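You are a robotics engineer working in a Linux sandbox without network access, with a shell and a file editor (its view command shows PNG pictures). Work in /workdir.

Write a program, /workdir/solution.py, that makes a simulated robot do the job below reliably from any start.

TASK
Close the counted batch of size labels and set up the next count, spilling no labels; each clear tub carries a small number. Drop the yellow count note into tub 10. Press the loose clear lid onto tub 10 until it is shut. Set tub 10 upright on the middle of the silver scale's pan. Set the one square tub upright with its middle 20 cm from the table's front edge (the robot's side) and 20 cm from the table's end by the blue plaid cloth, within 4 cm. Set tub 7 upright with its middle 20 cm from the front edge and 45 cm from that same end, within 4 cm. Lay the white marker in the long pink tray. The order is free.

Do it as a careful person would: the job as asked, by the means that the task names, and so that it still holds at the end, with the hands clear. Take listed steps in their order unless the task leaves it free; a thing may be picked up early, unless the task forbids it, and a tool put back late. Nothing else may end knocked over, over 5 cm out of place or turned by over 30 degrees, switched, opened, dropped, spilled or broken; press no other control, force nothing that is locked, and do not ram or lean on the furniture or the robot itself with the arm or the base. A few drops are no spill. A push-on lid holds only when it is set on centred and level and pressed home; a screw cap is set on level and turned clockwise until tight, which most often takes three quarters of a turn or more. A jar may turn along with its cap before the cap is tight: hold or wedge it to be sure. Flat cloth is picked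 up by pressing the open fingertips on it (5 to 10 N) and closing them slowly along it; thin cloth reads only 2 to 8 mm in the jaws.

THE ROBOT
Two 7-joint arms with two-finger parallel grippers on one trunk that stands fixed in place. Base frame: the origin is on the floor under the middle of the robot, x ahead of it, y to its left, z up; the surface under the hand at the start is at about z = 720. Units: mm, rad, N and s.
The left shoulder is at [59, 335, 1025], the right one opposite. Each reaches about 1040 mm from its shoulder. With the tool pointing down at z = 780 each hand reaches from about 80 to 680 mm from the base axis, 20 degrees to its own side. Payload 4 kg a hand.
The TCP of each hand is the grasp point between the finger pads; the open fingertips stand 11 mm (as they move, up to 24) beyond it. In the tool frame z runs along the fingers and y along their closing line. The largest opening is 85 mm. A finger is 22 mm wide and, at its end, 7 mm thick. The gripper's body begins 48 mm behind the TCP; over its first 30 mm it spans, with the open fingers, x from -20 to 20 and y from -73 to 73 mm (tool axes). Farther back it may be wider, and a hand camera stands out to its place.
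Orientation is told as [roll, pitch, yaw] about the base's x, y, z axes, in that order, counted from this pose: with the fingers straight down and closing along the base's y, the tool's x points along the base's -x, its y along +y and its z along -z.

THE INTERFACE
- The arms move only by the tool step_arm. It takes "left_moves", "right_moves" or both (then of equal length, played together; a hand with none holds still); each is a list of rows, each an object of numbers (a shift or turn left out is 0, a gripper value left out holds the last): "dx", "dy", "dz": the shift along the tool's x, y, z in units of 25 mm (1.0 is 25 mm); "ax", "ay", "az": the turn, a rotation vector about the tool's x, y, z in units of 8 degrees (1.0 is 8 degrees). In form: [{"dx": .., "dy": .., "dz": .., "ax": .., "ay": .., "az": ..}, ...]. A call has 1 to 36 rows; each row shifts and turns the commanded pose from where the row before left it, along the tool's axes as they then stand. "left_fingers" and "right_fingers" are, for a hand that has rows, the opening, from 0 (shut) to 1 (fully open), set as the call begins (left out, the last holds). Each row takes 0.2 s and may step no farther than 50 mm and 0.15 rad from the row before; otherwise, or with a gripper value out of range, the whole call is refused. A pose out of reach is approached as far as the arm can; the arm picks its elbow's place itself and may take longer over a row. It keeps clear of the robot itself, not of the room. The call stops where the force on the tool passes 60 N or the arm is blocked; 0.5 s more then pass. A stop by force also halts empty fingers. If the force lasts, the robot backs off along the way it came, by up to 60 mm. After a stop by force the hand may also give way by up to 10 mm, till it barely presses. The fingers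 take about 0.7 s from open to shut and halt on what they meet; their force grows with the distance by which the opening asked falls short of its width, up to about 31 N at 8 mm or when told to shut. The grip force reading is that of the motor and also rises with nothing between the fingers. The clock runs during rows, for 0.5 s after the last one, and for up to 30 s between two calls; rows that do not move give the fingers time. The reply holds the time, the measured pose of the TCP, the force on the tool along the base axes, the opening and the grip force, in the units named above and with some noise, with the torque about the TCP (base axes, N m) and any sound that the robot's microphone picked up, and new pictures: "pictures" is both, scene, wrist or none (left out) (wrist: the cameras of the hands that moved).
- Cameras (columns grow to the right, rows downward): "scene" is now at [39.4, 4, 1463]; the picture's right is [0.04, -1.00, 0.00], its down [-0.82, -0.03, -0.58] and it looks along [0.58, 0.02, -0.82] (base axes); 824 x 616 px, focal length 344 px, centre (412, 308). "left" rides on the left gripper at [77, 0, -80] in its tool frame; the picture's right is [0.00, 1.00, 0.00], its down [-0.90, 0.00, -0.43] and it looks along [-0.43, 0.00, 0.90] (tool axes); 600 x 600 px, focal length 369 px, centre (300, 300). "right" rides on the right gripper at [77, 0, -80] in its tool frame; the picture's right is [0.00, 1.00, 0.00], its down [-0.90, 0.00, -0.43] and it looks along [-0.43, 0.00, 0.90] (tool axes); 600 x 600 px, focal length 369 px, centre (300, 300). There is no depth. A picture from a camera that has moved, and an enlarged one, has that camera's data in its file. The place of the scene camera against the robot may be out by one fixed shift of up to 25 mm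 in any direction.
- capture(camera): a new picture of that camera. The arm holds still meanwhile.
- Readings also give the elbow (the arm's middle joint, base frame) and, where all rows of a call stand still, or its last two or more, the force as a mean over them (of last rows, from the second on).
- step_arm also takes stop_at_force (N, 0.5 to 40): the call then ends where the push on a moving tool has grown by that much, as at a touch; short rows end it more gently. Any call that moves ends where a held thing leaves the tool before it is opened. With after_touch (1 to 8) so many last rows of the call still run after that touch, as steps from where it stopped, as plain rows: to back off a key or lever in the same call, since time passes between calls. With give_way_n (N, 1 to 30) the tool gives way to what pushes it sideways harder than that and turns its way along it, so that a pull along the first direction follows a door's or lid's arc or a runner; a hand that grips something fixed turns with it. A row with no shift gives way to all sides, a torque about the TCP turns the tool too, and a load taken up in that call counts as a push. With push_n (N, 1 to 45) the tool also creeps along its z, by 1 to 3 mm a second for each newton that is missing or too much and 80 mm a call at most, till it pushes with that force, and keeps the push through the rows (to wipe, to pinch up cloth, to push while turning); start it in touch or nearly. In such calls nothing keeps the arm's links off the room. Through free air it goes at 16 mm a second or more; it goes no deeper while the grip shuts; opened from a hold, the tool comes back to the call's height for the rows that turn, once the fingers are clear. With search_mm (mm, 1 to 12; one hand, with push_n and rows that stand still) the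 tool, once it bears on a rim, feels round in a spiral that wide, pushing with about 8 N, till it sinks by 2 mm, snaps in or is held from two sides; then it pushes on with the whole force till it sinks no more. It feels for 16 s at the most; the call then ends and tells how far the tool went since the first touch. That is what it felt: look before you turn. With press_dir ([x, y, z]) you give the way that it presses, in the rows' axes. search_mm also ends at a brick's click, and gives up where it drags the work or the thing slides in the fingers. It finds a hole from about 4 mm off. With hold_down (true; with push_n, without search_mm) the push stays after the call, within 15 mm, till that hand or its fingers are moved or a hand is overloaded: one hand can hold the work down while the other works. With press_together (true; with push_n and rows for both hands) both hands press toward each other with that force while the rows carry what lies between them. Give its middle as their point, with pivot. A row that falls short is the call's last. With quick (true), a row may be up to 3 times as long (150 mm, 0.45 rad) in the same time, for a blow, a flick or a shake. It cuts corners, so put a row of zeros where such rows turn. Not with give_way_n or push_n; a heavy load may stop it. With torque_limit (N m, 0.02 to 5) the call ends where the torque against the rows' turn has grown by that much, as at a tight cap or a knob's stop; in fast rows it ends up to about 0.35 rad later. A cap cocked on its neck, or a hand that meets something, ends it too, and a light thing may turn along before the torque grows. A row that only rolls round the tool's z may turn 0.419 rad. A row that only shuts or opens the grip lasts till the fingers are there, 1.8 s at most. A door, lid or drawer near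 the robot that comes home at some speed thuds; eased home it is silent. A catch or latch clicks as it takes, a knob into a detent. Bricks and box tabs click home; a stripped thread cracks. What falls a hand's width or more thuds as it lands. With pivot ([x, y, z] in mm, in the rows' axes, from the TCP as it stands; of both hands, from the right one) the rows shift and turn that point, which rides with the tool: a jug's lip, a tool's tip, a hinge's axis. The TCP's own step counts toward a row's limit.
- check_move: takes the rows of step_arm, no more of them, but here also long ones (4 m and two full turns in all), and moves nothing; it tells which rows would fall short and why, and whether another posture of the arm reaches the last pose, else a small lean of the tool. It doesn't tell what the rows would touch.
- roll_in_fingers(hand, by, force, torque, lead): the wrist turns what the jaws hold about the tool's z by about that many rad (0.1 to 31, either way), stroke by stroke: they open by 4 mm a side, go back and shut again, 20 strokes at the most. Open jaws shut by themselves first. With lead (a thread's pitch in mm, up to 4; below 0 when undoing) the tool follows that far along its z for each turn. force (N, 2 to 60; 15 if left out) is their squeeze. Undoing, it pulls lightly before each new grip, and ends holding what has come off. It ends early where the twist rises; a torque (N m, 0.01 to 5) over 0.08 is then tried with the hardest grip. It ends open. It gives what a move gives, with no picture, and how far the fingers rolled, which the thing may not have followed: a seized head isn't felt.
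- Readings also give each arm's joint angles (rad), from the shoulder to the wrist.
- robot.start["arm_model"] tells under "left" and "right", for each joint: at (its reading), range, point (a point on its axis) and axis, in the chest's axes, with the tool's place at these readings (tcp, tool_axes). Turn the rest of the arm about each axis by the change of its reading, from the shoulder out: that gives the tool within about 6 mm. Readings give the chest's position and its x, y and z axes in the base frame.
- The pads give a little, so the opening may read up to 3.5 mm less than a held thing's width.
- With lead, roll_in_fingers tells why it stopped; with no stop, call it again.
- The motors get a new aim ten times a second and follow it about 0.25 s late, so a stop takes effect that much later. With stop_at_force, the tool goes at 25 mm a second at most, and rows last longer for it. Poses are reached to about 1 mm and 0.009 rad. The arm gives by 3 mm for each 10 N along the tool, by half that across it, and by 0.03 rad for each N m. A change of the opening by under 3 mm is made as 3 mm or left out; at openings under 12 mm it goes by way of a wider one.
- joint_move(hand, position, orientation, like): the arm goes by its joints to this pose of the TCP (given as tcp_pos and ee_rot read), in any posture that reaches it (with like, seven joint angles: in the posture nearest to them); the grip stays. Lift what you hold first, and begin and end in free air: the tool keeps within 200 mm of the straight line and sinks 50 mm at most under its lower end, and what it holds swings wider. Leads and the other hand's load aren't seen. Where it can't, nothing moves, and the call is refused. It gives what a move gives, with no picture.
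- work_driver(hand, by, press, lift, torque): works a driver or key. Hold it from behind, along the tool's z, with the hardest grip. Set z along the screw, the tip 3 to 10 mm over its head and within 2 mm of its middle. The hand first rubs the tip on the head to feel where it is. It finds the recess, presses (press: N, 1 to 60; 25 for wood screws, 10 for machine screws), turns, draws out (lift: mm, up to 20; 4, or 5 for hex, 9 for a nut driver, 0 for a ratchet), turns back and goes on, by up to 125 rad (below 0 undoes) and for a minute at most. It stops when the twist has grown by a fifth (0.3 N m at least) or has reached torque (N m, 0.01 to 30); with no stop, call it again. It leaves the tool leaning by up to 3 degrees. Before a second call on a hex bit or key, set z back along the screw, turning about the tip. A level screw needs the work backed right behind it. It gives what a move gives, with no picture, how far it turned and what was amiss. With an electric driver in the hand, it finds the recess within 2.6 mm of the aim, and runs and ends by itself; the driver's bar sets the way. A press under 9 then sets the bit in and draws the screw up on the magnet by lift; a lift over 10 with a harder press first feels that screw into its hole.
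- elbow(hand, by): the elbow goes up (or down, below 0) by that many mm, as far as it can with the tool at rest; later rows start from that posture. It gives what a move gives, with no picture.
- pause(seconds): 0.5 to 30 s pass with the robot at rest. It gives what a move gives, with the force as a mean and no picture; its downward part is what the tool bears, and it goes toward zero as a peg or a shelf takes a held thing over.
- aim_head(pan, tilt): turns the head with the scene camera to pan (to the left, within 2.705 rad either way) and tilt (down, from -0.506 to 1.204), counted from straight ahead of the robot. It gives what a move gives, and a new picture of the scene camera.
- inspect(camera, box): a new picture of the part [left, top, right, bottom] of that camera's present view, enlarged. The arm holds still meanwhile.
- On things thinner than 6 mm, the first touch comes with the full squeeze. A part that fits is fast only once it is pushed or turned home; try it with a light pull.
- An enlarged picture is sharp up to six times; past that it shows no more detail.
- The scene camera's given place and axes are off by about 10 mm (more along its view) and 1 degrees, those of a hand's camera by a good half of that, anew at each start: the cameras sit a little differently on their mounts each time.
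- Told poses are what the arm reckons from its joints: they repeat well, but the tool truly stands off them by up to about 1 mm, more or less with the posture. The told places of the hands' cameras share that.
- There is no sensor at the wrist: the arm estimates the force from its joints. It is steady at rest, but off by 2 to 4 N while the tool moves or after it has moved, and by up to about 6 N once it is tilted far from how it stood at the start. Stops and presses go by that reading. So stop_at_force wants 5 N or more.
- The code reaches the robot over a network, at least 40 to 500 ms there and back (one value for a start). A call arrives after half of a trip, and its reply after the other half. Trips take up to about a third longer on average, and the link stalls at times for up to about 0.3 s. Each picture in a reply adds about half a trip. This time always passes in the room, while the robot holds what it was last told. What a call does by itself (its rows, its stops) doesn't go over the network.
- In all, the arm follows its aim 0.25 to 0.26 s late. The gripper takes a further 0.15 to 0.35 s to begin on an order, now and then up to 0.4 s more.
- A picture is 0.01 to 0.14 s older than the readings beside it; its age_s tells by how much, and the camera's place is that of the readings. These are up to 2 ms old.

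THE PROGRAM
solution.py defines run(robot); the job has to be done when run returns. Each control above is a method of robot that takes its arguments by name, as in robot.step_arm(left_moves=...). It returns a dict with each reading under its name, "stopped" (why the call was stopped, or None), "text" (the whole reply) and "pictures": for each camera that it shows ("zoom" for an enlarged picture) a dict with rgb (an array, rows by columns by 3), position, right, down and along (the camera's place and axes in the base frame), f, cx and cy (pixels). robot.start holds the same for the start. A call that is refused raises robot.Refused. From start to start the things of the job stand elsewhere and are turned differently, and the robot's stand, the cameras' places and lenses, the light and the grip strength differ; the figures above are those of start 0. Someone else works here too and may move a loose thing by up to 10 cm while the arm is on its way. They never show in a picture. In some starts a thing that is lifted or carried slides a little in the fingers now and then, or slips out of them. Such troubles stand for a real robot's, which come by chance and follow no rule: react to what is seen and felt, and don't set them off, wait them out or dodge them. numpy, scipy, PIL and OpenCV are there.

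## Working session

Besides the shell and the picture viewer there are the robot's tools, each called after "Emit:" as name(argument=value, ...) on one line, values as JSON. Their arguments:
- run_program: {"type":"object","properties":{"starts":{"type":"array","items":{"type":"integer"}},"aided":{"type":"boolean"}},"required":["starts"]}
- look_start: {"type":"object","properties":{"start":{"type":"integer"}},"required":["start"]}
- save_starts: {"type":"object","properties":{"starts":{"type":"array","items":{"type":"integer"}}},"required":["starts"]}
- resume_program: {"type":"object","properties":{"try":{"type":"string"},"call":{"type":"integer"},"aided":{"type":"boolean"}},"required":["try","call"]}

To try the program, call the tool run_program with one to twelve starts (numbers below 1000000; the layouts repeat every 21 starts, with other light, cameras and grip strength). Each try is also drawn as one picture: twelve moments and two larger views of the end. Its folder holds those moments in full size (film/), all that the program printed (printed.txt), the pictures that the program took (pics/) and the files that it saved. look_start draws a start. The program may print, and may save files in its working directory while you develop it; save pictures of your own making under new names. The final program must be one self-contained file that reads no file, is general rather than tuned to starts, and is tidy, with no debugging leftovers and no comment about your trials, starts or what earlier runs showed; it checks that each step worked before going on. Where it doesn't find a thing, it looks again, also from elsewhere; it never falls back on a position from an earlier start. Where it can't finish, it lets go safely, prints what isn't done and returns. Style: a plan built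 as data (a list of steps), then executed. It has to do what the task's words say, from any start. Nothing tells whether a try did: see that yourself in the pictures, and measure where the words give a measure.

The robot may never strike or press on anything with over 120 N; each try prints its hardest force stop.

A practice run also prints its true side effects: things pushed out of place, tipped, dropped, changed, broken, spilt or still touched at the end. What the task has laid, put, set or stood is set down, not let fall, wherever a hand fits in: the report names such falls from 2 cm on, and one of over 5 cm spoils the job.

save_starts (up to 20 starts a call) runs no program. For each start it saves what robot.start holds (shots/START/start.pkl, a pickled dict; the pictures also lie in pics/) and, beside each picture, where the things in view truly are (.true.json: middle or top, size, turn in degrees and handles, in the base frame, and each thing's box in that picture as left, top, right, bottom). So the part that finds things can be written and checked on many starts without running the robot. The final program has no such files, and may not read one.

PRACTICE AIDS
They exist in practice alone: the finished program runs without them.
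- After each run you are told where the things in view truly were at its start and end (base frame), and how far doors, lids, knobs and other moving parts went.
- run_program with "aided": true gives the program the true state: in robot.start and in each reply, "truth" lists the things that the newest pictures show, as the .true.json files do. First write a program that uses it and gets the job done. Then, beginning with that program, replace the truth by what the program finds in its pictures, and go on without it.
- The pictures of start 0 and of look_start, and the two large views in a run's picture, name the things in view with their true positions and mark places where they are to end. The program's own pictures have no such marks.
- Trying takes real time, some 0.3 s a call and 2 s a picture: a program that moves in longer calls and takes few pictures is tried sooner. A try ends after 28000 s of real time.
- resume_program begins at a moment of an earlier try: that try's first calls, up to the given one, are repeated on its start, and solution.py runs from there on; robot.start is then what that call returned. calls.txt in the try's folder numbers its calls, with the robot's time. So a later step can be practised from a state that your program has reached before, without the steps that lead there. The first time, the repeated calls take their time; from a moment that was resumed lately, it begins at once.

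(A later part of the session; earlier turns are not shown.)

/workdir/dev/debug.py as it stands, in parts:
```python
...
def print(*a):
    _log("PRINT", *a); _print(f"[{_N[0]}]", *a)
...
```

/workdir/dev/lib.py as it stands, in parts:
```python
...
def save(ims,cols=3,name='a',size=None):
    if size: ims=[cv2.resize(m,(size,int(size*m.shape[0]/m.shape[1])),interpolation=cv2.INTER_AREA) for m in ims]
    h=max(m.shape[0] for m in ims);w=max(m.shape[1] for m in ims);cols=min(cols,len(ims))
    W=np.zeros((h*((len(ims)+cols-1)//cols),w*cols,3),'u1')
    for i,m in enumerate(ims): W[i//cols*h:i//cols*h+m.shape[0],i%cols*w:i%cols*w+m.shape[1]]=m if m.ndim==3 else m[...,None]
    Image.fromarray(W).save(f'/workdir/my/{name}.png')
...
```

Emit:
run_program(starts=[42000,42004,42007,42010,42012,42013])

```text
start 42000: the program ran to its end; ended at 564 s after 314 calls; force stops 0; side effects: none; picture: runs/088_start42000/film.png
truly, at the start (base frame, mm): count note middle [490.0, 260.0, 721.0], its own corners [[461.0, 273.0, 722.0], [476.0, 232.0, 722.0], [519.0, 247.0, 720.0], [504.0, 288.0, 720.0]], 100% lying open; number 10 tub middle [490.0, 40.0, 749.0], turned -90.0 degrees; kitchen scale pan top [438.0, -300.0, 738.0], turned -90.0 degrees; marker pen middle [684.0, 8.0, 727.0], turned -37.0 degrees; pen tray top [575.0, -299.0, 724.0], turned 92.0 degrees; number 7 tub middle [778.0, -84.0, 742.0], turned -101.0 degrees; square number 8 tub middle [699.0, 207.0, 756.0], turned -90.0 degrees; xxxl size label middle [650.0, 214.0, 729.0], its own corners [[659.0, 224.0, 730.0], [645.0, 227.0, 729.0], [641.0, 203.0, 728.0], [654.0, 201.0, 730.0]], 100% lying open; xxxl size label middle [642.0, 182.0, 728.0], its own corners [[648.0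, 194.0, 730.0], [636.0, 194.0, 725.0], [635.0, 170.0, 726.0], [648.0, 170.0, 733.0]], 100% lying open; kitchen scale middle [420.0, -300.0, 729.0], turned -90.0 degrees; xxxl size label middle [655.0, 236.0, 730.0], its own corners [[659.0, 222.0, 731.0], [668.0, 232.0, 733.0], [652.0, 249.0, 728.0], [642.0, 239.0, 728.0]], 100% lying open; xxxl size label middle [647.0, 243.0, 727.0], its own corners [[653.0, 256.0, 725.0], [639.0, 254.0, 725.0], [642.0, 230.0, 727.0], [656.0, 232.0, 728.0]], 100% lying open; xxxl size label middle [657.0, 208.0, 731.0], its own corners [[649.0, 197.0, 732.0], [643.0, 210.0, 732.0], [665.0, 219.0, 730.0], [671.0, 206.0, 730.0]], 100% lying open; tub lid middle [450.0, -120.0, 723.0], turned -90.0 degrees; xxxl size label middle [661.0, 207.0, 732.0], its own corners [[648.0, 205.0, 733.0], [657.0, 194.0, 734.0], [675.0, 210.0, 730.0], [665.0, 221.0, 731.0]], 100% lying open; xxxl size label middle [648.0, 174.0, 729.0], its own corners [[644.0, 187.0, 727.0], [657.0, 185.0, 731.0], [653.0, 161.0, 731.0], [640.0, 163.0, 728.0]], 100% lying open
truly, at the end (base frame, mm): count note middle [396.0, -301.0, 743.0], its own corners [[373.0, -322.0, 743.0], [374.0, -278.0, 742.0], [420.0, -280.0, 742.0], [419.0, -324.0, 742.0]], 100% lying open; number 10 tub middle [438.0, -301.0, 767.0], turned -91.0 degrees; kitchen scale pan top [438.0, -300.0, 738.0], turned -90.0 degrees; marker pen middle [574.0, -299.0, 731.0], turned 3.0 degrees; pen tray top [574.0, -299.0, 724.0], turned 92.0 degrees; number 7 tub middle [484.0, 50.0, 742.0], turned -101.0 degrees; square number 8 tub middle [483.0, 301.0, 756.0], turned -90.0 degrees; tub lid middle [438.0, -301.0, 795.0], turned -90.0 degrees; kitchen scale tare button middle [334.0, -355.0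, 739.0], slid to -0.0 (shut 0.0, open 2.0); xxxl size label middle [465.0, 355.0, 729.0], its own corners [[452.0, 361.0, 729.0], [453.0, 347.0, 730.0], [477.0, 349.0, 728.0], [476.0, 363.0, 727.0]], 100% lying open; xxxl size label middle [447.0, 350.0, 728.0], its own corners [[437.0, 359.0, 727.0], [434.0, 346.0, 728.0], [457.0, 341.0, 729.0], [460.0, 355.0, 728.0]], 100% lying open; xxxl size label middle [483.0, 352.0, 730.0], its own corners [[495.0, 360.0, 729.0], [482.0, 365.0, 726.0], [472.0, 344.0, 731.0], [484.0, 339.0, 734.0]], 100% lying open; xxxl size label middle [460.0, 341.0, 730.0], its own corners [[474.0, 340.0, 730.0], [466.0, 329.0, 729.0], [447.0, 342.0, 731.0], [454.0, 354.0, 732.0]], 100% lying open; xxxl size label middle [431.0, 337.0, 727.0], its own corners [[436.0, 350.0, 725.0], [422.0, 348.0, 725.0], [426.0, 324.0, 727.0], [439.0, 327.0, 728.0]], 100% lying open; xxxl size label middle [494.0, 355.0, 729.0], its own corners [[504.0, 365.0, 727.0], [507.0, 353.0, 732.0], [484.0, 346.0, 731.0], [481.0, 358.0, 726.0]], 100% lying open; xxxl size label middle [452.0, 342.0, 726.0], its own corners [[440.0, 349.0, 726.0], [440.0, 336.0, 726.0], [464.0, 335.0, 726.0], [464.0, 349.0, 726.0]], 100% lying open
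truly, parts that move: kitchen scale tare button slides from 0 (shut) to 2 (open) mm: -0 at the start, -0 to -0 on the way, -0 at the end
All steps are done.

start 42004: the program ran to its end; ended at 606 s after 325 calls; force stops 0; side effects: none; picture: runs/088_start42004/film.png
truly, at the start (base frame, mm): count note middle [540.0, 210.0, 721.0], its own corners [[511.0, 223.0, 722.0], [526.0, 182.0, 722.0], [569.0, 197.0, 720.0], [554.0, 238.0, 720.0]], 100% lying open; number 10 tub middle [564.0, 5.0, 749.0], turned 91.0 degrees; kitchen scale pan top [488.0, -350.0, 738.0], turned -90.0 degrees; marker pen middle [734.0, -42.0, 727.0], turned -37.0 degrees; pen tray top [625.0, -285.0, 724.0], turned -90.0 degrees; number 7 tub middle [828.0, -134.0, 742.0], turned -101.0 degrees; square number 8 tub middle [750.0, 156.0, 756.0], turned -90.0 degrees; tub lid middle [500.0, -170.0, 723.0], turned -90.0 degrees; xxxl size label middle [692.0, 132.0, 728.0], its own corners [[698.0, 144.0, 730.0], [686.0, 143.0, 725.0], [685.0, 120.0, 726.0], [698.0, 120.0, 733.0]], 100% lying open; xxxl size label middle [700.0, 164.0, 729.0], its own corners [[709.0, 174.0, 730.0], [695.0, 177.0, 729.0], [691.0, 153.0, 728.0], [704.0, 151.0, 730.0]], 100% lying open; xxxl size label middle [698.0, 124.0, 729.0], its own corners [[694.0, 137.0, 727.0], [707.0, 135.0, 731.0], [703.0, 111.0, 731.0], [690.0, 113.0, 728.0]], 100% lying open; count slip middle [626.0, -103.0, 724.0], its own corners [[615.0, -95.0, 725.0], [620.0, -116.0, 725.0], [638.0, -112.0, 725.0], [633.0, -90.0, 725.0]], 100% lying open; xxxl size label middle [697.0, 193.0, 727.0], its own corners [[703.0, 206.0, 725.0], [689.0, 204.0, 725.0], [692.0, 180.0, 727.0], [706.0, 182.0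, 728.0]], 100% lying open; xxxl size label middle [707.0, 158.0, 731.0], its own corners [[699.0, 147.0, 732.0], [693.0, 159.0, 732.0], [715.0, 169.0, 730.0], [721.0, 156.0, 730.0]], 100% lying open; xxl size label middle [701.0, 148.0, 727.0], its own corners [[703.0, 134.0, 726.0], [690.0, 140.0, 725.0], [699.0, 162.0, 728.0], [712.0, 156.0, 728.0]], 100% lying open; xxxl size label middle [705.0, 186.0, 730.0], its own corners [[709.0, 172.0, 731.0], [718.0, 182.0, 733.0], [702.0, 199.0, 728.0], [692.0, 189.0, 728.0]], 100% lying open
truly, at the end (base frame, mm): count note middle [523.0, -339.0, 743.0], its own corners [[541.0, -365.0, 742.0], [498.0, -358.0, 742.0], [506.0, -313.0, 742.0], [549.0, -320.0, 742.0]], 100% lying open; number 10 tub middle [488.0, -351.0, 767.0], turned 90.0 degrees; kitchen scale pan top [488.0, -350.0, 738.0], turned -90.0 degrees; marker pen middle [629.0, -287.0, 731.0], turned 0.0 degrees; pen tray top [627.0, -285.0, 724.0], turned -90.0 degrees; number 7 tub middle [529.0, -1.0, 742.0], turned -101.0 degrees; square number 8 tub middle [534.0, 249.0, 756.0], turned -90.0 degrees; tub lid middle [488.0, -351.0, 795.0], turned -90.0 degrees; kitchen scale tare button middle [384.0, -405.0, 739.0], slid to -0.0 (shut 0.0, open 2.0); kitchen scale middle [470.0, -350.0, 729.0], turned -90.0 degrees; xxxl size label middle [498.0, 299.0, 728.0], its own corners [[488.0, 308.0, 726.0], [485.0, 294.0, 727.0], [508.0, 289.0, 729.0], [511.0, 303.0, 728.0]], 100% lying open; xxxl size label middle [516.0, 303.0, 729.0], its own corners [[504.0, 310.0, 729.0], [504.0, 296.0, 730.0], [528.0, 297.0, 728.0], [528.0, 311.0, 727.0]], 100% lying open; xxxl size label middle [481.0, 286.0, 727.0], its own corners [[486.0, 299.0, 725.0], [473.0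, 296.0, 725.0], [476.0, 273.0, 727.0], [490.0, 275.0, 728.0]], 100% lying open; xxxl size label middle [512.0, 289.0, 730.0], its own corners [[525.0, 288.0, 730.0], [517.0, 277.0, 729.0], [498.0, 291.0, 731.0], [506.0, 302.0, 732.0]], 100% lying open; xxxl size label middle [488.0, 280.0, 730.0], its own corners [[491.0, 267.0, 731.0], [501.0, 276.0, 732.0], [485.0, 293.0, 728.0], [475.0, 283.0, 728.0]], 100% lying open; xxxl size label middle [533.0, 300.0, 730.0], its own corners [[545.0, 307.0, 729.0], [533.0, 313.0, 727.0], [521.0, 293.0, 730.0], [533.0, 286.0, 733.0]], 100% lying open
truly, parts that move: kitchen scale tare button slides from 0 (shut) to 2 (open) mm: -0 at the start, -0 to -0 on the way, -0 at the end
All steps are done.

start 42007: the program ran to its end; ended at 669 s after 349 calls; force stops 0; side effects: none; picture: runs/088_start42007/film.png
truly, at the start (base frame, mm): count note middle [490.0, 310.0, 721.0], its own corners [[461.0, 323.0, 722.0], [476.0, 282.0, 722.0], [519.0, 297.0, 720.0], [504.0, 338.0, 720.0]], 100% lying open; number 10 tub middle [380.0, 99.0, 749.0], turned -123.0 degrees; kitchen scale pan top [438.0, -250.0, 738.0], turned -90.0 degrees; marker pen middle [684.0, 58.0, 727.0], turned -37.0 degrees; pen tray top [575.0, -185.0, 724.0], turned -90.0 degrees; number 7 tub middle [778.0, -34.0, 742.0], turned -101.0 degrees; square number 8 tub middle [700.0, 256.0, 756.0], turned -90.0 degrees; tub lid middle [450.0, -70.0, 723.0], turned -90.0 degrees; kitchen scale middle [420.0, -250.0, 729.0], turned -90.0 degrees; long pink tray middle [575.0, -185.0, 725.0], turned -90.0 degrees; xxxl size label middle [642.0, 232.0, 728.0], its own corners [[649.0, 244.0, 730.0], [636.0, 243.0, 725.0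], [635.0, 220.0, 726.0], [648.0, 220.0, 733.0]], 100% lying open; xxxl size label middle [650.0, 264.0, 729.0], its own corners [[659.0, 274.0, 730.0], [645.0, 277.0, 729.0], [641.0, 253.0, 728.0], [654.0, 251.0, 730.0]], 100% lying open; xxxl size label middle [648.0, 224.0, 729.0], its own corners [[644.0, 237.0, 727.0], [657.0, 235.0, 731.0], [653.0, 211.0, 731.0], [640.0, 213.0, 728.0]], 100% lying open; count slip middle [576.0, -3.0, 724.0], its own corners [[565.0, 5.0, 725.0], [570.0, -16.0, 725.0], [588.0, -12.0, 725.0], [583.0, 10.0, 725.0]], 100% lying open; xxxl size label middle [657.0, 258.0, 731.0], its own corners [[649.0, 247.0, 732.0], [643.0, 259.0, 732.0], [665.0, 269.0, 730.0], [671.0, 256.0, 730.0]], 100% lying open; xxl size label middle [651.0, 248.0, 727.0], its own corners [[653.0, 234.0, 726.0], [640.0, 240.0, 725.0], [649.0, 262.0, 728.0], [662.0, 256.0, 728.0]], 100% lying open
truly, at the end (base frame, mm): count note middle [487.0, -268.0, 777.0], its own corners [[512.0, -252.0, 789.0], [508.0, -287.0, 762.0], [462.0, -283.0, 764.0], [466.0, -248.0, 791.0]], 90% lying open; number 10 tub middle [440.0, -245.0, 767.0], turned -90.0 degrees; kitchen scale pan top [438.0, -250.0, 738.0], turned -90.0 degrees; marker pen middle [570.0, -189.0, 731.0], turned 0.0 degrees; pen tray top [569.0, -185.0, 724.0], turned -91.0 degrees; number 7 tub middle [482.0, 98.0, 742.0], turned -101.0 degrees; square number 8 tub middle [482.0, 349.0, 756.0], turned -90.0 degrees; xxxl size label middle [446.0, 398.0, 728.0], its own corners [[436.0, 407.0, 727.0], [433.0, 394.0, 728.0], [456.0, 389.0, 729.0], [459.0, 403.0, 728.0]], 100% lying open; xxxl size label middle [463.0, 403.0, 729.0], its own corners [[451.0, 409.0, 729.0], [452.0, 395.0, 730.0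], [476.0, 397.0, 728.0], [475.0, 411.0, 727.0]], 100% lying open; xxxl size label middle [459.0, 389.0, 730.0], its own corners [[473.0, 388.0, 730.0], [465.0, 376.0, 729.0], [445.0, 389.0, 731.0], [453.0, 401.0, 732.0]], 100% lying open; xxxl size label middle [430.0, 385.0, 727.0], its own corners [[435.0, 398.0, 725.0], [421.0, 396.0, 725.0], [425.0, 372.0, 727.0], [439.0, 374.0, 728.0]], 100% lying open; xxxl size label middle [482.0, 400.0, 730.0], its own corners [[494.0, 408.0, 729.0], [481.0, 413.0, 726.0], [471.0, 392.0, 731.0], [484.0, 387.0, 734.0]], 100% lying open; xxxl size label middle [437.0, 379.0, 730.0], its own corners [[440.0, 366.0, 731.0], [450.0, 376.0, 732.0], [433.0, 393.0, 728.0], [423.0, 382.0, 728.0]], 100% lying open; xxxl size label middle [451.0, 390.0, 726.0], its own corners [[439.0, 397.0, 726.0], [439.0, 383.0, 726.0], [463.0, 383.0, 726.0], [463.0, 397.0, 726.0]], 100% lying open; xxxl size label middle [470.0, 392.0, 727.0], its own corners [[466.0, 378.0, 728.0], [480.0, 382.0, 727.0], [474.0, 405.0, 727.0], [460.0, 402.0, 728.0]], 100% lying open; xxxl size label middle [493.0, 404.0, 729.0], its own corners [[503.0, 413.0, 727.0], [506.0, 401.0, 732.0], [483.0, 394.0, 731.0], [480.0, 407.0, 726.0]], 100% lying open
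truly, parts that move: kitchen scale tare button slides from 0 (shut) to 2 (open) mm: -0 at the start, -0 to -0 on the way, -0 at the end
press the lid onto tub 10: what the right hand held has left its fingers
All steps are done.

start 42010: the program ran to its end; ended at 656 s after 354 calls; force stops 0; side effects: none; picture: runs/088_start42010/film.png
truly, at the start (base frame, mm): count note middle [490.0, 260.0, 721.0], its own corners [[461.0, 273.0, 722.0], [476.0, 232.0, 722.0], [519.0, 247.0, 720.0], [504.0, 288.0, 720.0]], 100% lying open; number 10 tub middle [390.0, 32.0, 749.0], turned -80.0 degrees; kitchen scale pan top [438.0, -300.0, 738.0], turned -90.0 degrees; marker pen middle [684.0, 8.0, 727.0], turned -37.0 degrees; pen tray top [575.0, -235.0, 724.0], turned -90.0 degrees; number 7 tub middle [778.0, -84.0, 742.0], turned -101.0 degrees; square number 8 tub middle [700.0, 206.0, 756.0], turned -90.0 degrees; xxxl size label middle [642.0, 182.0, 728.0], its own corners [[648.0, 194.0, 730.0], [636.0, 193.0, 725.0], [635.0, 170.0, 726.0], [648.0, 170.0, 733.0]], 100% lying open; xxxl size label middle [648.0, 174.0, 729.0], its own corners [[644.0, 187.0, 727.0], [657.0, 185.0, 731.0], [653.0, 161.0, 731.0], [640.0, 163.0, 728.0]], 100% lying open; xxxl size label middle [650.0, 214.0, 729.0], its own corners [[659.0, 224.0, 730.0], [645.0, 227.0, 729.0], [641.0, 203.0, 728.0], [654.0, 201.0, 730.0]], 100% lying open; xxxl size label middle [649.0, 176.0, 728.0], its own corners [[659.0, 167.0, 730.0], [662.0, 181.0, 730.0], [640.0, 185.0, 725.0], [637.0, 172.0, 725.0]], 100% lying open; xxxl size label middle [657.0, 208.0, 731.0], its own corners [[649.0, 197.0, 732.0], [643.0, 209.0, 732.0], [665.0, 219.0, 730.0], [671.0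, 206.0, 730.0]], 100% lying open; xxl size label middle [651.0, 198.0, 727.0], its own corners [[653.0, 184.0, 726.0], [640.0, 190.0, 725.0], [649.0, 212.0, 728.0], [662.0, 206.0, 728.0]], 100% lying open; xxxl size label middle [661.0, 207.0, 732.0], its own corners [[648.0, 205.0, 733.0], [657.0, 194.0, 734.0], [675.0, 210.0, 730.0], [665.0, 221.0, 731.0]], 100% lying open; xxxl size label middle [655.0, 236.0, 730.0], its own corners [[659.0, 222.0, 731.0], [668.0, 232.0, 733.0], [652.0, 249.0, 728.0], [642.0, 239.0, 728.0]], 100% lying open; xxxl size label middle [647.0, 243.0, 727.0], its own corners [[653.0, 256.0, 725.0], [639.0, 254.0, 725.0], [642.0, 230.0, 727.0], [656.0, 232.0, 728.0]], 100% lying open
truly, at the end (base frame, mm): count note middle [472.0, -314.0, 768.0], its own corners [[441.0, -317.0, 771.0], [470.0, -287.0, 784.0], [504.0, -310.0, 764.0], [474.0, -340.0, 750.0]], 98% lying open; number 10 tub middle [438.0, -302.0, 767.0], turned -90.0 degrees; kitchen scale pan top [438.0, -300.0, 738.0], turned -90.0 degrees; marker pen middle [572.0, -235.0, 731.0], turned 0.0 degrees; pen tray top [572.0, -235.0, 724.0], turned -90.0 degrees; number 7 tub middle [482.0, 48.0, 742.0], turned -101.0 degrees; square number 8 tub middle [482.0, 298.0, 756.0], turned -90.0 degrees; tub lid middle [438.0, -302.0, 795.0], turned -90.0 degrees; kitchen scale tare button middle [334.0, -355.0, 739.0], slid to -0.0 (shut 0.0, open 2.0); xxxl size label middle [464.0, 352.0, 729.0], its own corners [[452.0, 359.0, 729.0], [452.0, 345.0, 730.0], [476.0, 346.0, 728.0], [475.0, 360.0, 727.0]], 100% lying open; xxxl size label middle [446.0, 348.0, 728.0], its own corners [[436.0, 357.0, 726.0], [433.0, 343.0, 728.0], [457.0, 338.0, 729.0], [459.0, 352.0, 728.0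]], 100% lying open; xxxl size label middle [483.0, 349.0, 730.0], its own corners [[495.0, 357.0, 729.0], [482.0, 362.0, 725.0], [472.0, 341.0, 731.0], [484.0, 336.0, 734.0]], 100% lying open; xxxl size label middle [460.0, 339.0, 730.0], its own corners [[474.0, 338.0, 730.0], [466.0, 326.0, 729.0], [446.0, 339.0, 731.0], [454.0, 351.0, 732.0]], 100% lying open; xxxl size label middle [430.0, 334.0, 727.0], its own corners [[435.0, 347.0, 725.0], [421.0, 345.0, 725.0], [425.0, 321.0, 727.0], [439.0, 324.0, 728.0]], 100% lying open; xxxl size label middle [451.0, 339.0, 726.0], its own corners [[439.0, 347.0, 726.0], [439.0, 333.0, 726.0], [463.0, 332.0, 726.0], [463.0, 346.0, 726.0]], 100% lying open; xxxl size label middle [437.0, 329.0, 730.0], its own corners [[441.0, 315.0, 731.0], [450.0, 326.0, 732.0], [433.0, 342.0, 728.0], [423.0, 332.0, 728.0]], 100% lying open
truly, parts that move: kitchen scale tare button slides from 0 (shut) to 2 (open) mm: -0 at the start, -0 to -0 on the way, -0 at the end
All steps are done.

start 42012: the program ran to its end; ended at 680 s after 338 calls; force stops 0; side effects: none; picture: runs/088_start42012/film.png
truly, at the start (base frame, mm): count note middle [490.0, 260.0, 721.0], its own corners [[461.0, 273.0, 722.0], [476.0, 232.0, 722.0], [519.0, 247.0, 720.0], [504.0, 288.0, 720.0]], 100% lying open; number 10 tub middle [438.0, 46.0, 749.0], turned 71.0 degrees; kitchen scale pan top [438.0, -300.0, 738.0], turned -90.0 degrees; marker pen middle [684.0, 8.0, 727.0], turned -37.0 degrees; pen tray top [575.0, -235.0, 724.0], turned -90.0 degrees; number 7 tub middle [778.0, -84.0, 742.0], turned -101.0 degrees; square number 8 tub middle [700.0, 206.0, 756.0], turned -90.0 degrees; long pink tray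 middle [575.0, -235.0, 725.0], turned -90.0 degrees; kitchen scale middle [420.0, -300.0, 729.0], turned -90.0 degrees; tub lid middle [450.0, -120.0, 723.0], turned -90.0 degrees; count slip middle [576.0, -53.0, 724.0], its own corners [[565.0, -45.0, 725.0], [570.0, -66.0, 725.0], [588.0, -62.0, 725.0], [583.0, -40.0, 725.0]], 100% lying open; xxxl size label middle [647.0, 243.0, 727.0], its own corners [[653.0, 256.0, 725.0], [639.0, 254.0, 725.0], [642.0, 230.0, 727.0], [656.0, 232.0, 728.0]], 100% lying open; xxxl size label middle [655.0, 236.0, 730.0], its own corners [[659.0, 222.0, 731.0], [668.0, 232.0, 733.0], [652.0, 249.0, 728.0], [642.0, 239.0, 728.0]], 100% lying open; xxxl size label middle [650.0, 232.0, 726.0], its own corners [[662.0, 224.0, 726.0], [649.0, 219.0, 728.0], [639.0, 240.0, 725.0], [652.0, 246.0, 726.0]], 100% lying open; xxxl size label middle [650.0, 214.0, 729.0], its own corners [[659.0, 224.0, 730.0], [645.0, 227.0, 729.0], [641.0, 203.0, 728.0], [654.0, 201.0, 730.0]], 100% lying open; xxxl size label middle [664.0, 256.0, 728.0], its own corners [[653.0, 265.0, 727.0], [651.0, 251.0, 728.0], [674.0, 247.0, 729.0], [677.0, 260.0, 728.0]], 100% lying open
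truly, at the end (base frame, mm): number 10 tub middle [437.0, -300.0, 767.0], turned 89.0 degrees; kitchen scale pan top [438.0, -300.0, 738.0], turned -90.0 degrees; marker pen middle [573.0, -234.0, 731.0], turned 0.0 degrees; pen tray top [573.0, -235.0, 724.0], turned -90.0 degrees; number 7 tub middle [482.0, 48.0, 742.0], turned -101.0 degrees; square number 8 tub middle [483.0, 299.0, 756.0], turned -90.0 degrees; tub lid middle [437.0, -300.0, 795.0], turned -90.0 degrees; kitchen scale tare button middle [334.0, -355.0, 739.0], slid to -0.0 (shut 0.0, open 2.0); xxxl size label middle [464.0, 354.0, 729.0], its own corners [[452.0, 360.0, 729.0], [453.0, 346.0, 730.0], [477.0, 347.0, 728.0], [476.0, 361.0, 727.0]], 100% lying open; xxxl size label middle [447.0, 349.0, 728.0], its own corners [[436.0, 358.0, 726.0], [434.0, 344.0, 728.0], [457.0, 340.0, 729.0], [460.0, 354.0, 728.0]], 100% lying open; xxxl size label middle [483.0, 350.0, 730.0], its own corners [[495.0, 358.0, 729.0], [482.0, 364.0, 726.0], [472.0, 342.0, 731.0], [484.0, 337.0, 734.0]], 100% lying open; xxxl size label middle [460.0, 340.0, 730.0], its own corners [[474.0, 339.0, 730.0], [466.0, 327.0, 729.0], [446.0, 341.0, 731.0], [454.0, 352.0, 732.0]], 100% lying open; xxxl size label middle [437.0, 330.0, 730.0], its own corners [[441.0, 317.0, 731.0], [450.0, 327.0, 732.0], [434.0, 343.0, 728.0], [424.0, 333.0, 728.0]], 100% lying open; xxxl size label middle [445.0, 299.0, 749.0], its own corners [[431.0, 297.0, 751.0], [440.0, 286.0, 751.0], [458.0, 302.0, 748.0], [449.0, 313.0, 748.0]], 100% lying open; xxxl size label middle [469.0, 328.0, 731.0], its own corners [[455.0, 331.0, 731.0], [464.0, 341.0, 732.0], [483.0, 326.0, 730.0], [474.0, 316.0, 730.0]], 100% lying open; xxxl size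 label middle [498.0, 337.0, 730.0], its own corners [[500.0, 324.0, 729.0], [511.0, 332.0, 730.0], [496.0, 351.0, 729.0], [485.0, 342.0, 730.0]], 100% lying open
truly, parts that move: kitchen scale tare button slides from 0 (shut) to 2 (open) mm: -0 at the start, -0 to -0 on the way, -0 at the end
All steps are done.

start 42013: the program ran to its end; ended at 982 s after 513 calls; force stops 0; side effects: none; picture: runs/088_start42013/film.png
truly, at the start (base frame, mm): count note middle [540.0, 210.0, 721.0], its own corners [[511.0, 223.0, 722.0], [526.0, 182.0, 722.0], [569.0, 197.0, 720.0], [554.0, 238.0, 720.0]], 100% lying open; number 10 tub middle [505.0, -27.0, 749.0], turned 98.0 degrees; kitchen scale pan top [488.0, -350.0, 738.0], turned -90.0 degrees; marker pen middle [734.0, -42.0, 727.0], turned -37.0 degrees; pen tray top [625.0, -285.0, 724.0], turned -90.0 degrees; number 7 tub middle [828.0, -134.0, 742.0], turned -101.0 degrees; square number 8 tub middle [750.0, 156.0, 756.0], turned -90.0 degrees; tub lid middle [500.0, -170.0, 723.0], turned -90.0 degrees; kitchen scale middle [470.0, -350.0, 729.0], turned -90.0 degrees; xxxl size label middle [692.0, 132.0, 728.0], its own corners [[698.0, 144.0, 730.0], [686.0, 143.0, 725.0], [685.0, 120.0, 726.0], [698.0, 120.0, 733.0]], 100% lying open; xxxl size label middle [700.0, 164.0, 729.0], its own corners [[709.0, 174.0, 730.0], [695.0, 177.0, 729.0], [691.0, 153.0, 728.0], [704.0, 151.0, 730.0]], 100% lying open; xxxl size label middle [698.0, 124.0, 729.0], its own corners [[694.0, 137.0, 727.0], [707.0, 135.0, 731.0], [703.0, 111.0, 731.0], [690.0, 113.0, 728.0]], 100% lying open; xxxl size label middle [699.0, 126.0, 728.0], its own corners [[709.0, 117.0, 730.0],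 [712.0, 131.0, 730.0], [690.0, 135.0, 725.0], [687.0, 122.0, 725.0]], 100% lying open; xxl size label middle [701.0, 148.0, 727.0], its own corners [[703.0, 134.0, 726.0], [690.0, 140.0, 725.0], [699.0, 162.0, 728.0], [712.0, 156.0, 728.0]], 100% lying open; xxxl size label middle [707.0, 158.0, 731.0], its own corners [[699.0, 147.0, 732.0], [693.0, 159.0, 732.0], [715.0, 169.0, 730.0], [721.0, 156.0, 730.0]], 100% lying open; xxxl size label middle [697.0, 193.0, 727.0], its own corners [[703.0, 206.0, 725.0], [689.0, 204.0, 725.0], [692.0, 180.0, 727.0], [706.0, 182.0, 728.0]], 100% lying open
truly, at the end (base frame, mm): count note middle [529.0, -309.0, 764.0], its own corners [[506.0, -312.0, 742.0], [506.0, -305.0, 785.0], [552.0, -305.0, 785.0], [552.0, -312.0, 742.0]], 24% lying open; number 10 tub middle [488.0, -350.0, 767.0], turned 90.0 degrees; kitchen scale pan top [488.0, -350.0, 738.0], turned -90.0 degrees; marker pen middle [626.0, -288.0, 731.0], turned 0.0 degrees; pen tray top [625.0, -285.0, 724.0], turned -90.0 degrees; number 7 tub middle [532.0, -3.0, 742.0], turned -101.0 degrees; square number 8 tub middle [533.0, 248.0, 756.0], turned -90.0 degrees; tub lid middle [488.0, -350.0, 796.0], turned -90.0 degrees; kitchen scale tare button middle [384.0, -405.0, 739.0], slid to -0.0 (shut 0.0, open 2.0); kitchen scale middle [470.0, -350.0, 729.0], turned -90.0 degrees; xxxl size label middle [497.0, 297.0, 728.0], its own corners [[487.0, 306.0, 727.0], [484.0, 293.0, 728.0], [507.0, 288.0, 729.0], [510.0, 302.0, 728.0]], 100% lying open; xxxl size label middle [515.0, 302.0, 729.0], its own corners [[502.0, 308.0, 729.0], [503.0, 294.0, 730.0], [527.0, 296.0, 728.0], [526.0, 310.0, 727.0]], 100% lying open; xxxl size label middle [481.0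, 284.0, 727.0], its own corners [[486.0, 297.0, 725.0], [472.0, 295.0, 725.0], [476.0, 271.0, 727.0], [490.0, 274.0, 728.0]], 100% lying open; xxxl size label middle [510.0, 288.0, 730.0], its own corners [[524.0, 287.0, 730.0], [516.0, 276.0, 729.0], [497.0, 289.0, 731.0], [505.0, 301.0, 732.0]], 100% lying open; xxxl size label middle [502.0, 289.0, 726.0], its own corners [[490.0, 296.0, 726.0], [490.0, 283.0, 726.0], [514.0, 282.0, 726.0], [514.0, 296.0, 726.0]], 100% lying open; xxxl size label middle [487.0, 278.0, 730.0], its own corners [[491.0, 265.0, 731.0], [501.0, 275.0, 732.0], [484.0, 292.0, 728.0], [474.0, 282.0, 728.0]], 100% lying open
truly, parts that move: kitchen scale tare button slides from 0 (shut) to 2 (open) mm: -0 at the start, -0 to -0 on the way, -0 at the end
set the square tub in its place: the square tub is no longer where it was
All steps are done.
```

```bash
cd /workdir; ls runs/088_start42012 runs/088_start42012/film; ls runs/088_start42012/pics | tail -14; cat runs/088_start42012/pics/$(ls runs/088_start42012/pics | grep json | tail -1) | head -c 600
```

```text
runs/088_start42012:
calls.txt
film
film.png
pics
printed.txt
solution.py

runs/088_start42012/film:
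00_0s.png
01_23s.png
02_49s.png
03_102s.png
04_129s.png
05_168s.png
06_225s.png
07_285s.png
08_356s.png
09_444s.png
10_552s.png
11_680s.png
362_left.json
362_left.png
365_right.json
365_right.png
368_right.json
368_right.png
372_right.json
372_right.png
374_right.json
374_right.png
377_left.json
377_left.png
380_left.json
380_left.png
{"position": [482.7, 48.9, 992.1], "right": [-0.9845, -0.175, 0.0008], "down": [-0.1721, 0.9691, 0.1767], "along": [-0.0317, 0.1738, -0.9842], "f": 368.7, "cx": 300.0, "cy": 300.0, "age_s": 0.117}
```

```bash
cd /workdir && cat > dev/ends.py <<'EOF'
# ends.py prefix: the last hand pictures of each try (tub on scale, square tub, tub 7) -> my/a.png
import sys,glob,json
from PIL import Image, ImageDraw
runs=sorted(sum((glob.glob(f'/workdir/runs/{p}*') for p in sys.argv[1:]),[]))
S=330
o=Image.new('RGB',(S*len(runs),S*2))
for i,r in enumerate(runs):
    fs=sorted(f for f in glob.glob(r+'/pics/*.png') if 'left' in f[-10:] or 'right' in f[-10:])
    for j,f in enumerate((fs[-3],fs[-1])):
        m=Image.open(f).convert('RGB').crop((90,40,510,460)).resize((S,S)); ImageDraw.Draw(m).text((4,4),r[-5:],fill=(255,255,0)); o.paste(m,(i*S,j*S))
o.save('/workdir/my/a.png')
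EOF
python3 dev/ends.py 088
```

```text
(no output)
```

View /workdir/my/a.png

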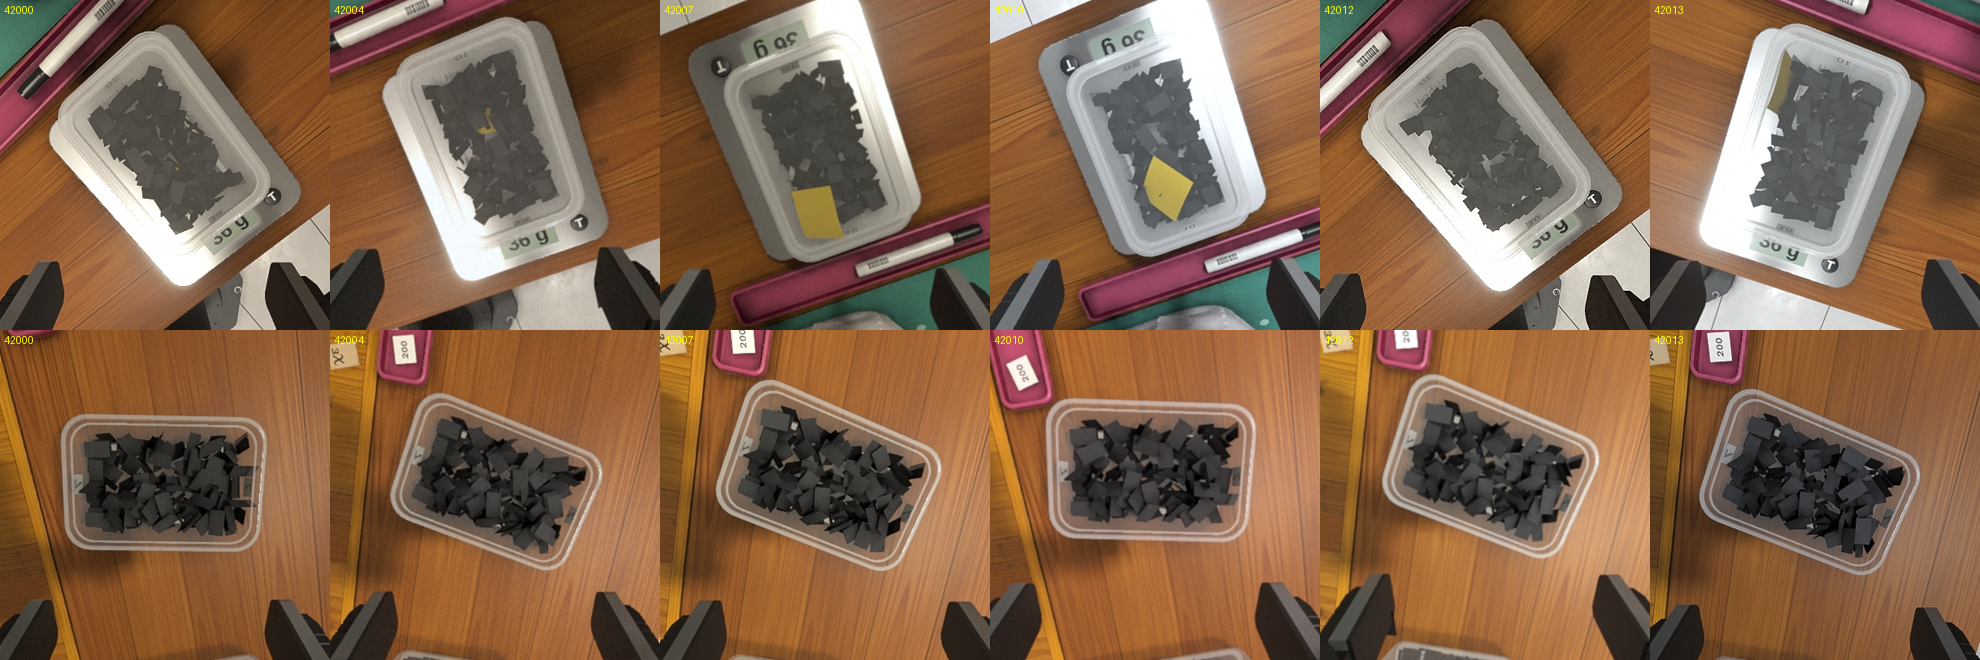

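```bash
cd /workdir && ls runs/088_start42012/pics | grep png | tr '\n' ' ' | cut -c1-1400; python3 - <<'EOF'
import glob,numpy as np
from PIL import Image
out=[]
for f in sorted(glob.glob('/workdir/runs/088_start42012/pics/*.png')):
    a=np.asarray(Image.open(f).convert('RGB')).astype(float); r,g,b=a[...,0],a[...,1],a[...,2]
    y=(2*(np.minimum(r,g)-b)/(np.maximum(r,g)+15)>0.75)&(g>0.8*r)
    out.append((f[-13:-4].split('/')[-1],int(y.sum())))
print([o for o in out[15:]])
EOF
```

```text
000_left.png 000_right.png 000_scene.png 005_left.png 009_left.png 013_left.png 017_left.png 020_left.png 023_left.png 027_right.png 031_right.png 035_right.png 039_right.png 042_right.png 045_right.png 048_right.png 051_right.png 058_right.png 079_right.png 081_right.png 086_left.png 089_left.png 090_zoom.png 093_left.png 100_left.png 112_left.png 127_left.png 134_left.png 136_left.png 138_left.png 141_left.png 143_left.png 145_left.png 147_left.png 150_left.png 152_left.png 154_left.png 157_left.png 159_left.png 161_left.png 164_left.png 166_left.png 168_left.png 174_left.png 179_right.png 182_right.png 186_right.png 198_right.png 214_right.png 216_right.png 218_right.png 221_right.png 223_right.png 225_right.png 227_right.png 229_right.png 232_right.png 234_right.png 239_right.png 242_right.png 257_right.png 259_right.png 261_right.png 264_right.png 266_right.png 272_right.png 275_right.png 278_right.png 295_right.png 298_right.png 300_right.png 302_right.png 304_right.png 308_right.png 310_right.png 314_left.png 317_left.png 332_left.png 337_right.png 339_right.png 340_zoom.png 345_left.png 362_left.png 365_right.png 368_right.png 372_right.png 374_right.png 377_left.png 380_left.png 
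[('048_right', 53), ('051_right', 48), ('058_right', 29), ('079_right', 106), ('081_right', 148), ('086_left', 2391), ('089_left', 699), ('090_zoom', 0), ('093_left', 5505), ('100_left', 5080), ('112_left', 5744), ('127_left', 405), ('134_left', 5233), ('136_left', 5222), ('138_left', 5212), ('141_left', 5200), ('143_left', 5252), ('145_left', 4480), ('147_left', 4572), ('150_left', 4430), ('152_left', 4398), ('154_left', 4494), ('157_left', 4538), ('159_left', 4585), ('161_left', 4570), ('164_left', 4593), ('166_left', 4626), ('168_left', 4594), ('174_left', 2509), ('179_right', 14), ('182_right', 2438), ('186_right', 0), ('198_right', 3042), ('214_right', 5293), ('216_right', 5334), ('218_right', 5276), ('221_right', 5177), ('223_right', 4897), ('225_right', 4740), ('227_right', 4597), ('229_right', 4621), ('232_right', 4610), ('234_right', 4613), ('239_right', 1680), ('242_right', 1848), ('257_right', 0), ('259_right', 0), ('261_right', 0), ('264_right', 0), ('266_right', 0), ('272_right', 20), ('275_right', 32), ('278_right', 21), ('295_right', 13), ('298_right', 17), ('300_right', 19), ('302_right', 19), ('304_right', 19), ('308_right', 0), ('310_right', 6), ('314_left', 0), ('317_left', 0), ('332_left', 0), ('337_right', 45), ('339_right', 72), ('340_zoom', 19), ('345_left', 42), ('362_left', 29), ('365_right', 89), ('368_right', 57), ('372_right', 0), ('374_right', 24), ('377_left', 0), ('380_left', 0)]
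```

```bash
cd /workdir && python3 - <<'EOF'
from PIL import Image
fs=['242_right','257_right','272_right','310_right']
o=Image.new('RGB',(1600,400))
for i,f in enumerate(fs): o.paste(Image.open(f'runs/088_start42012/pics/{f}.png').convert('RGB').resize((400,400)),(i*400,0))
o.save('my/a.png')
EOF
```

```text
(no output)
```

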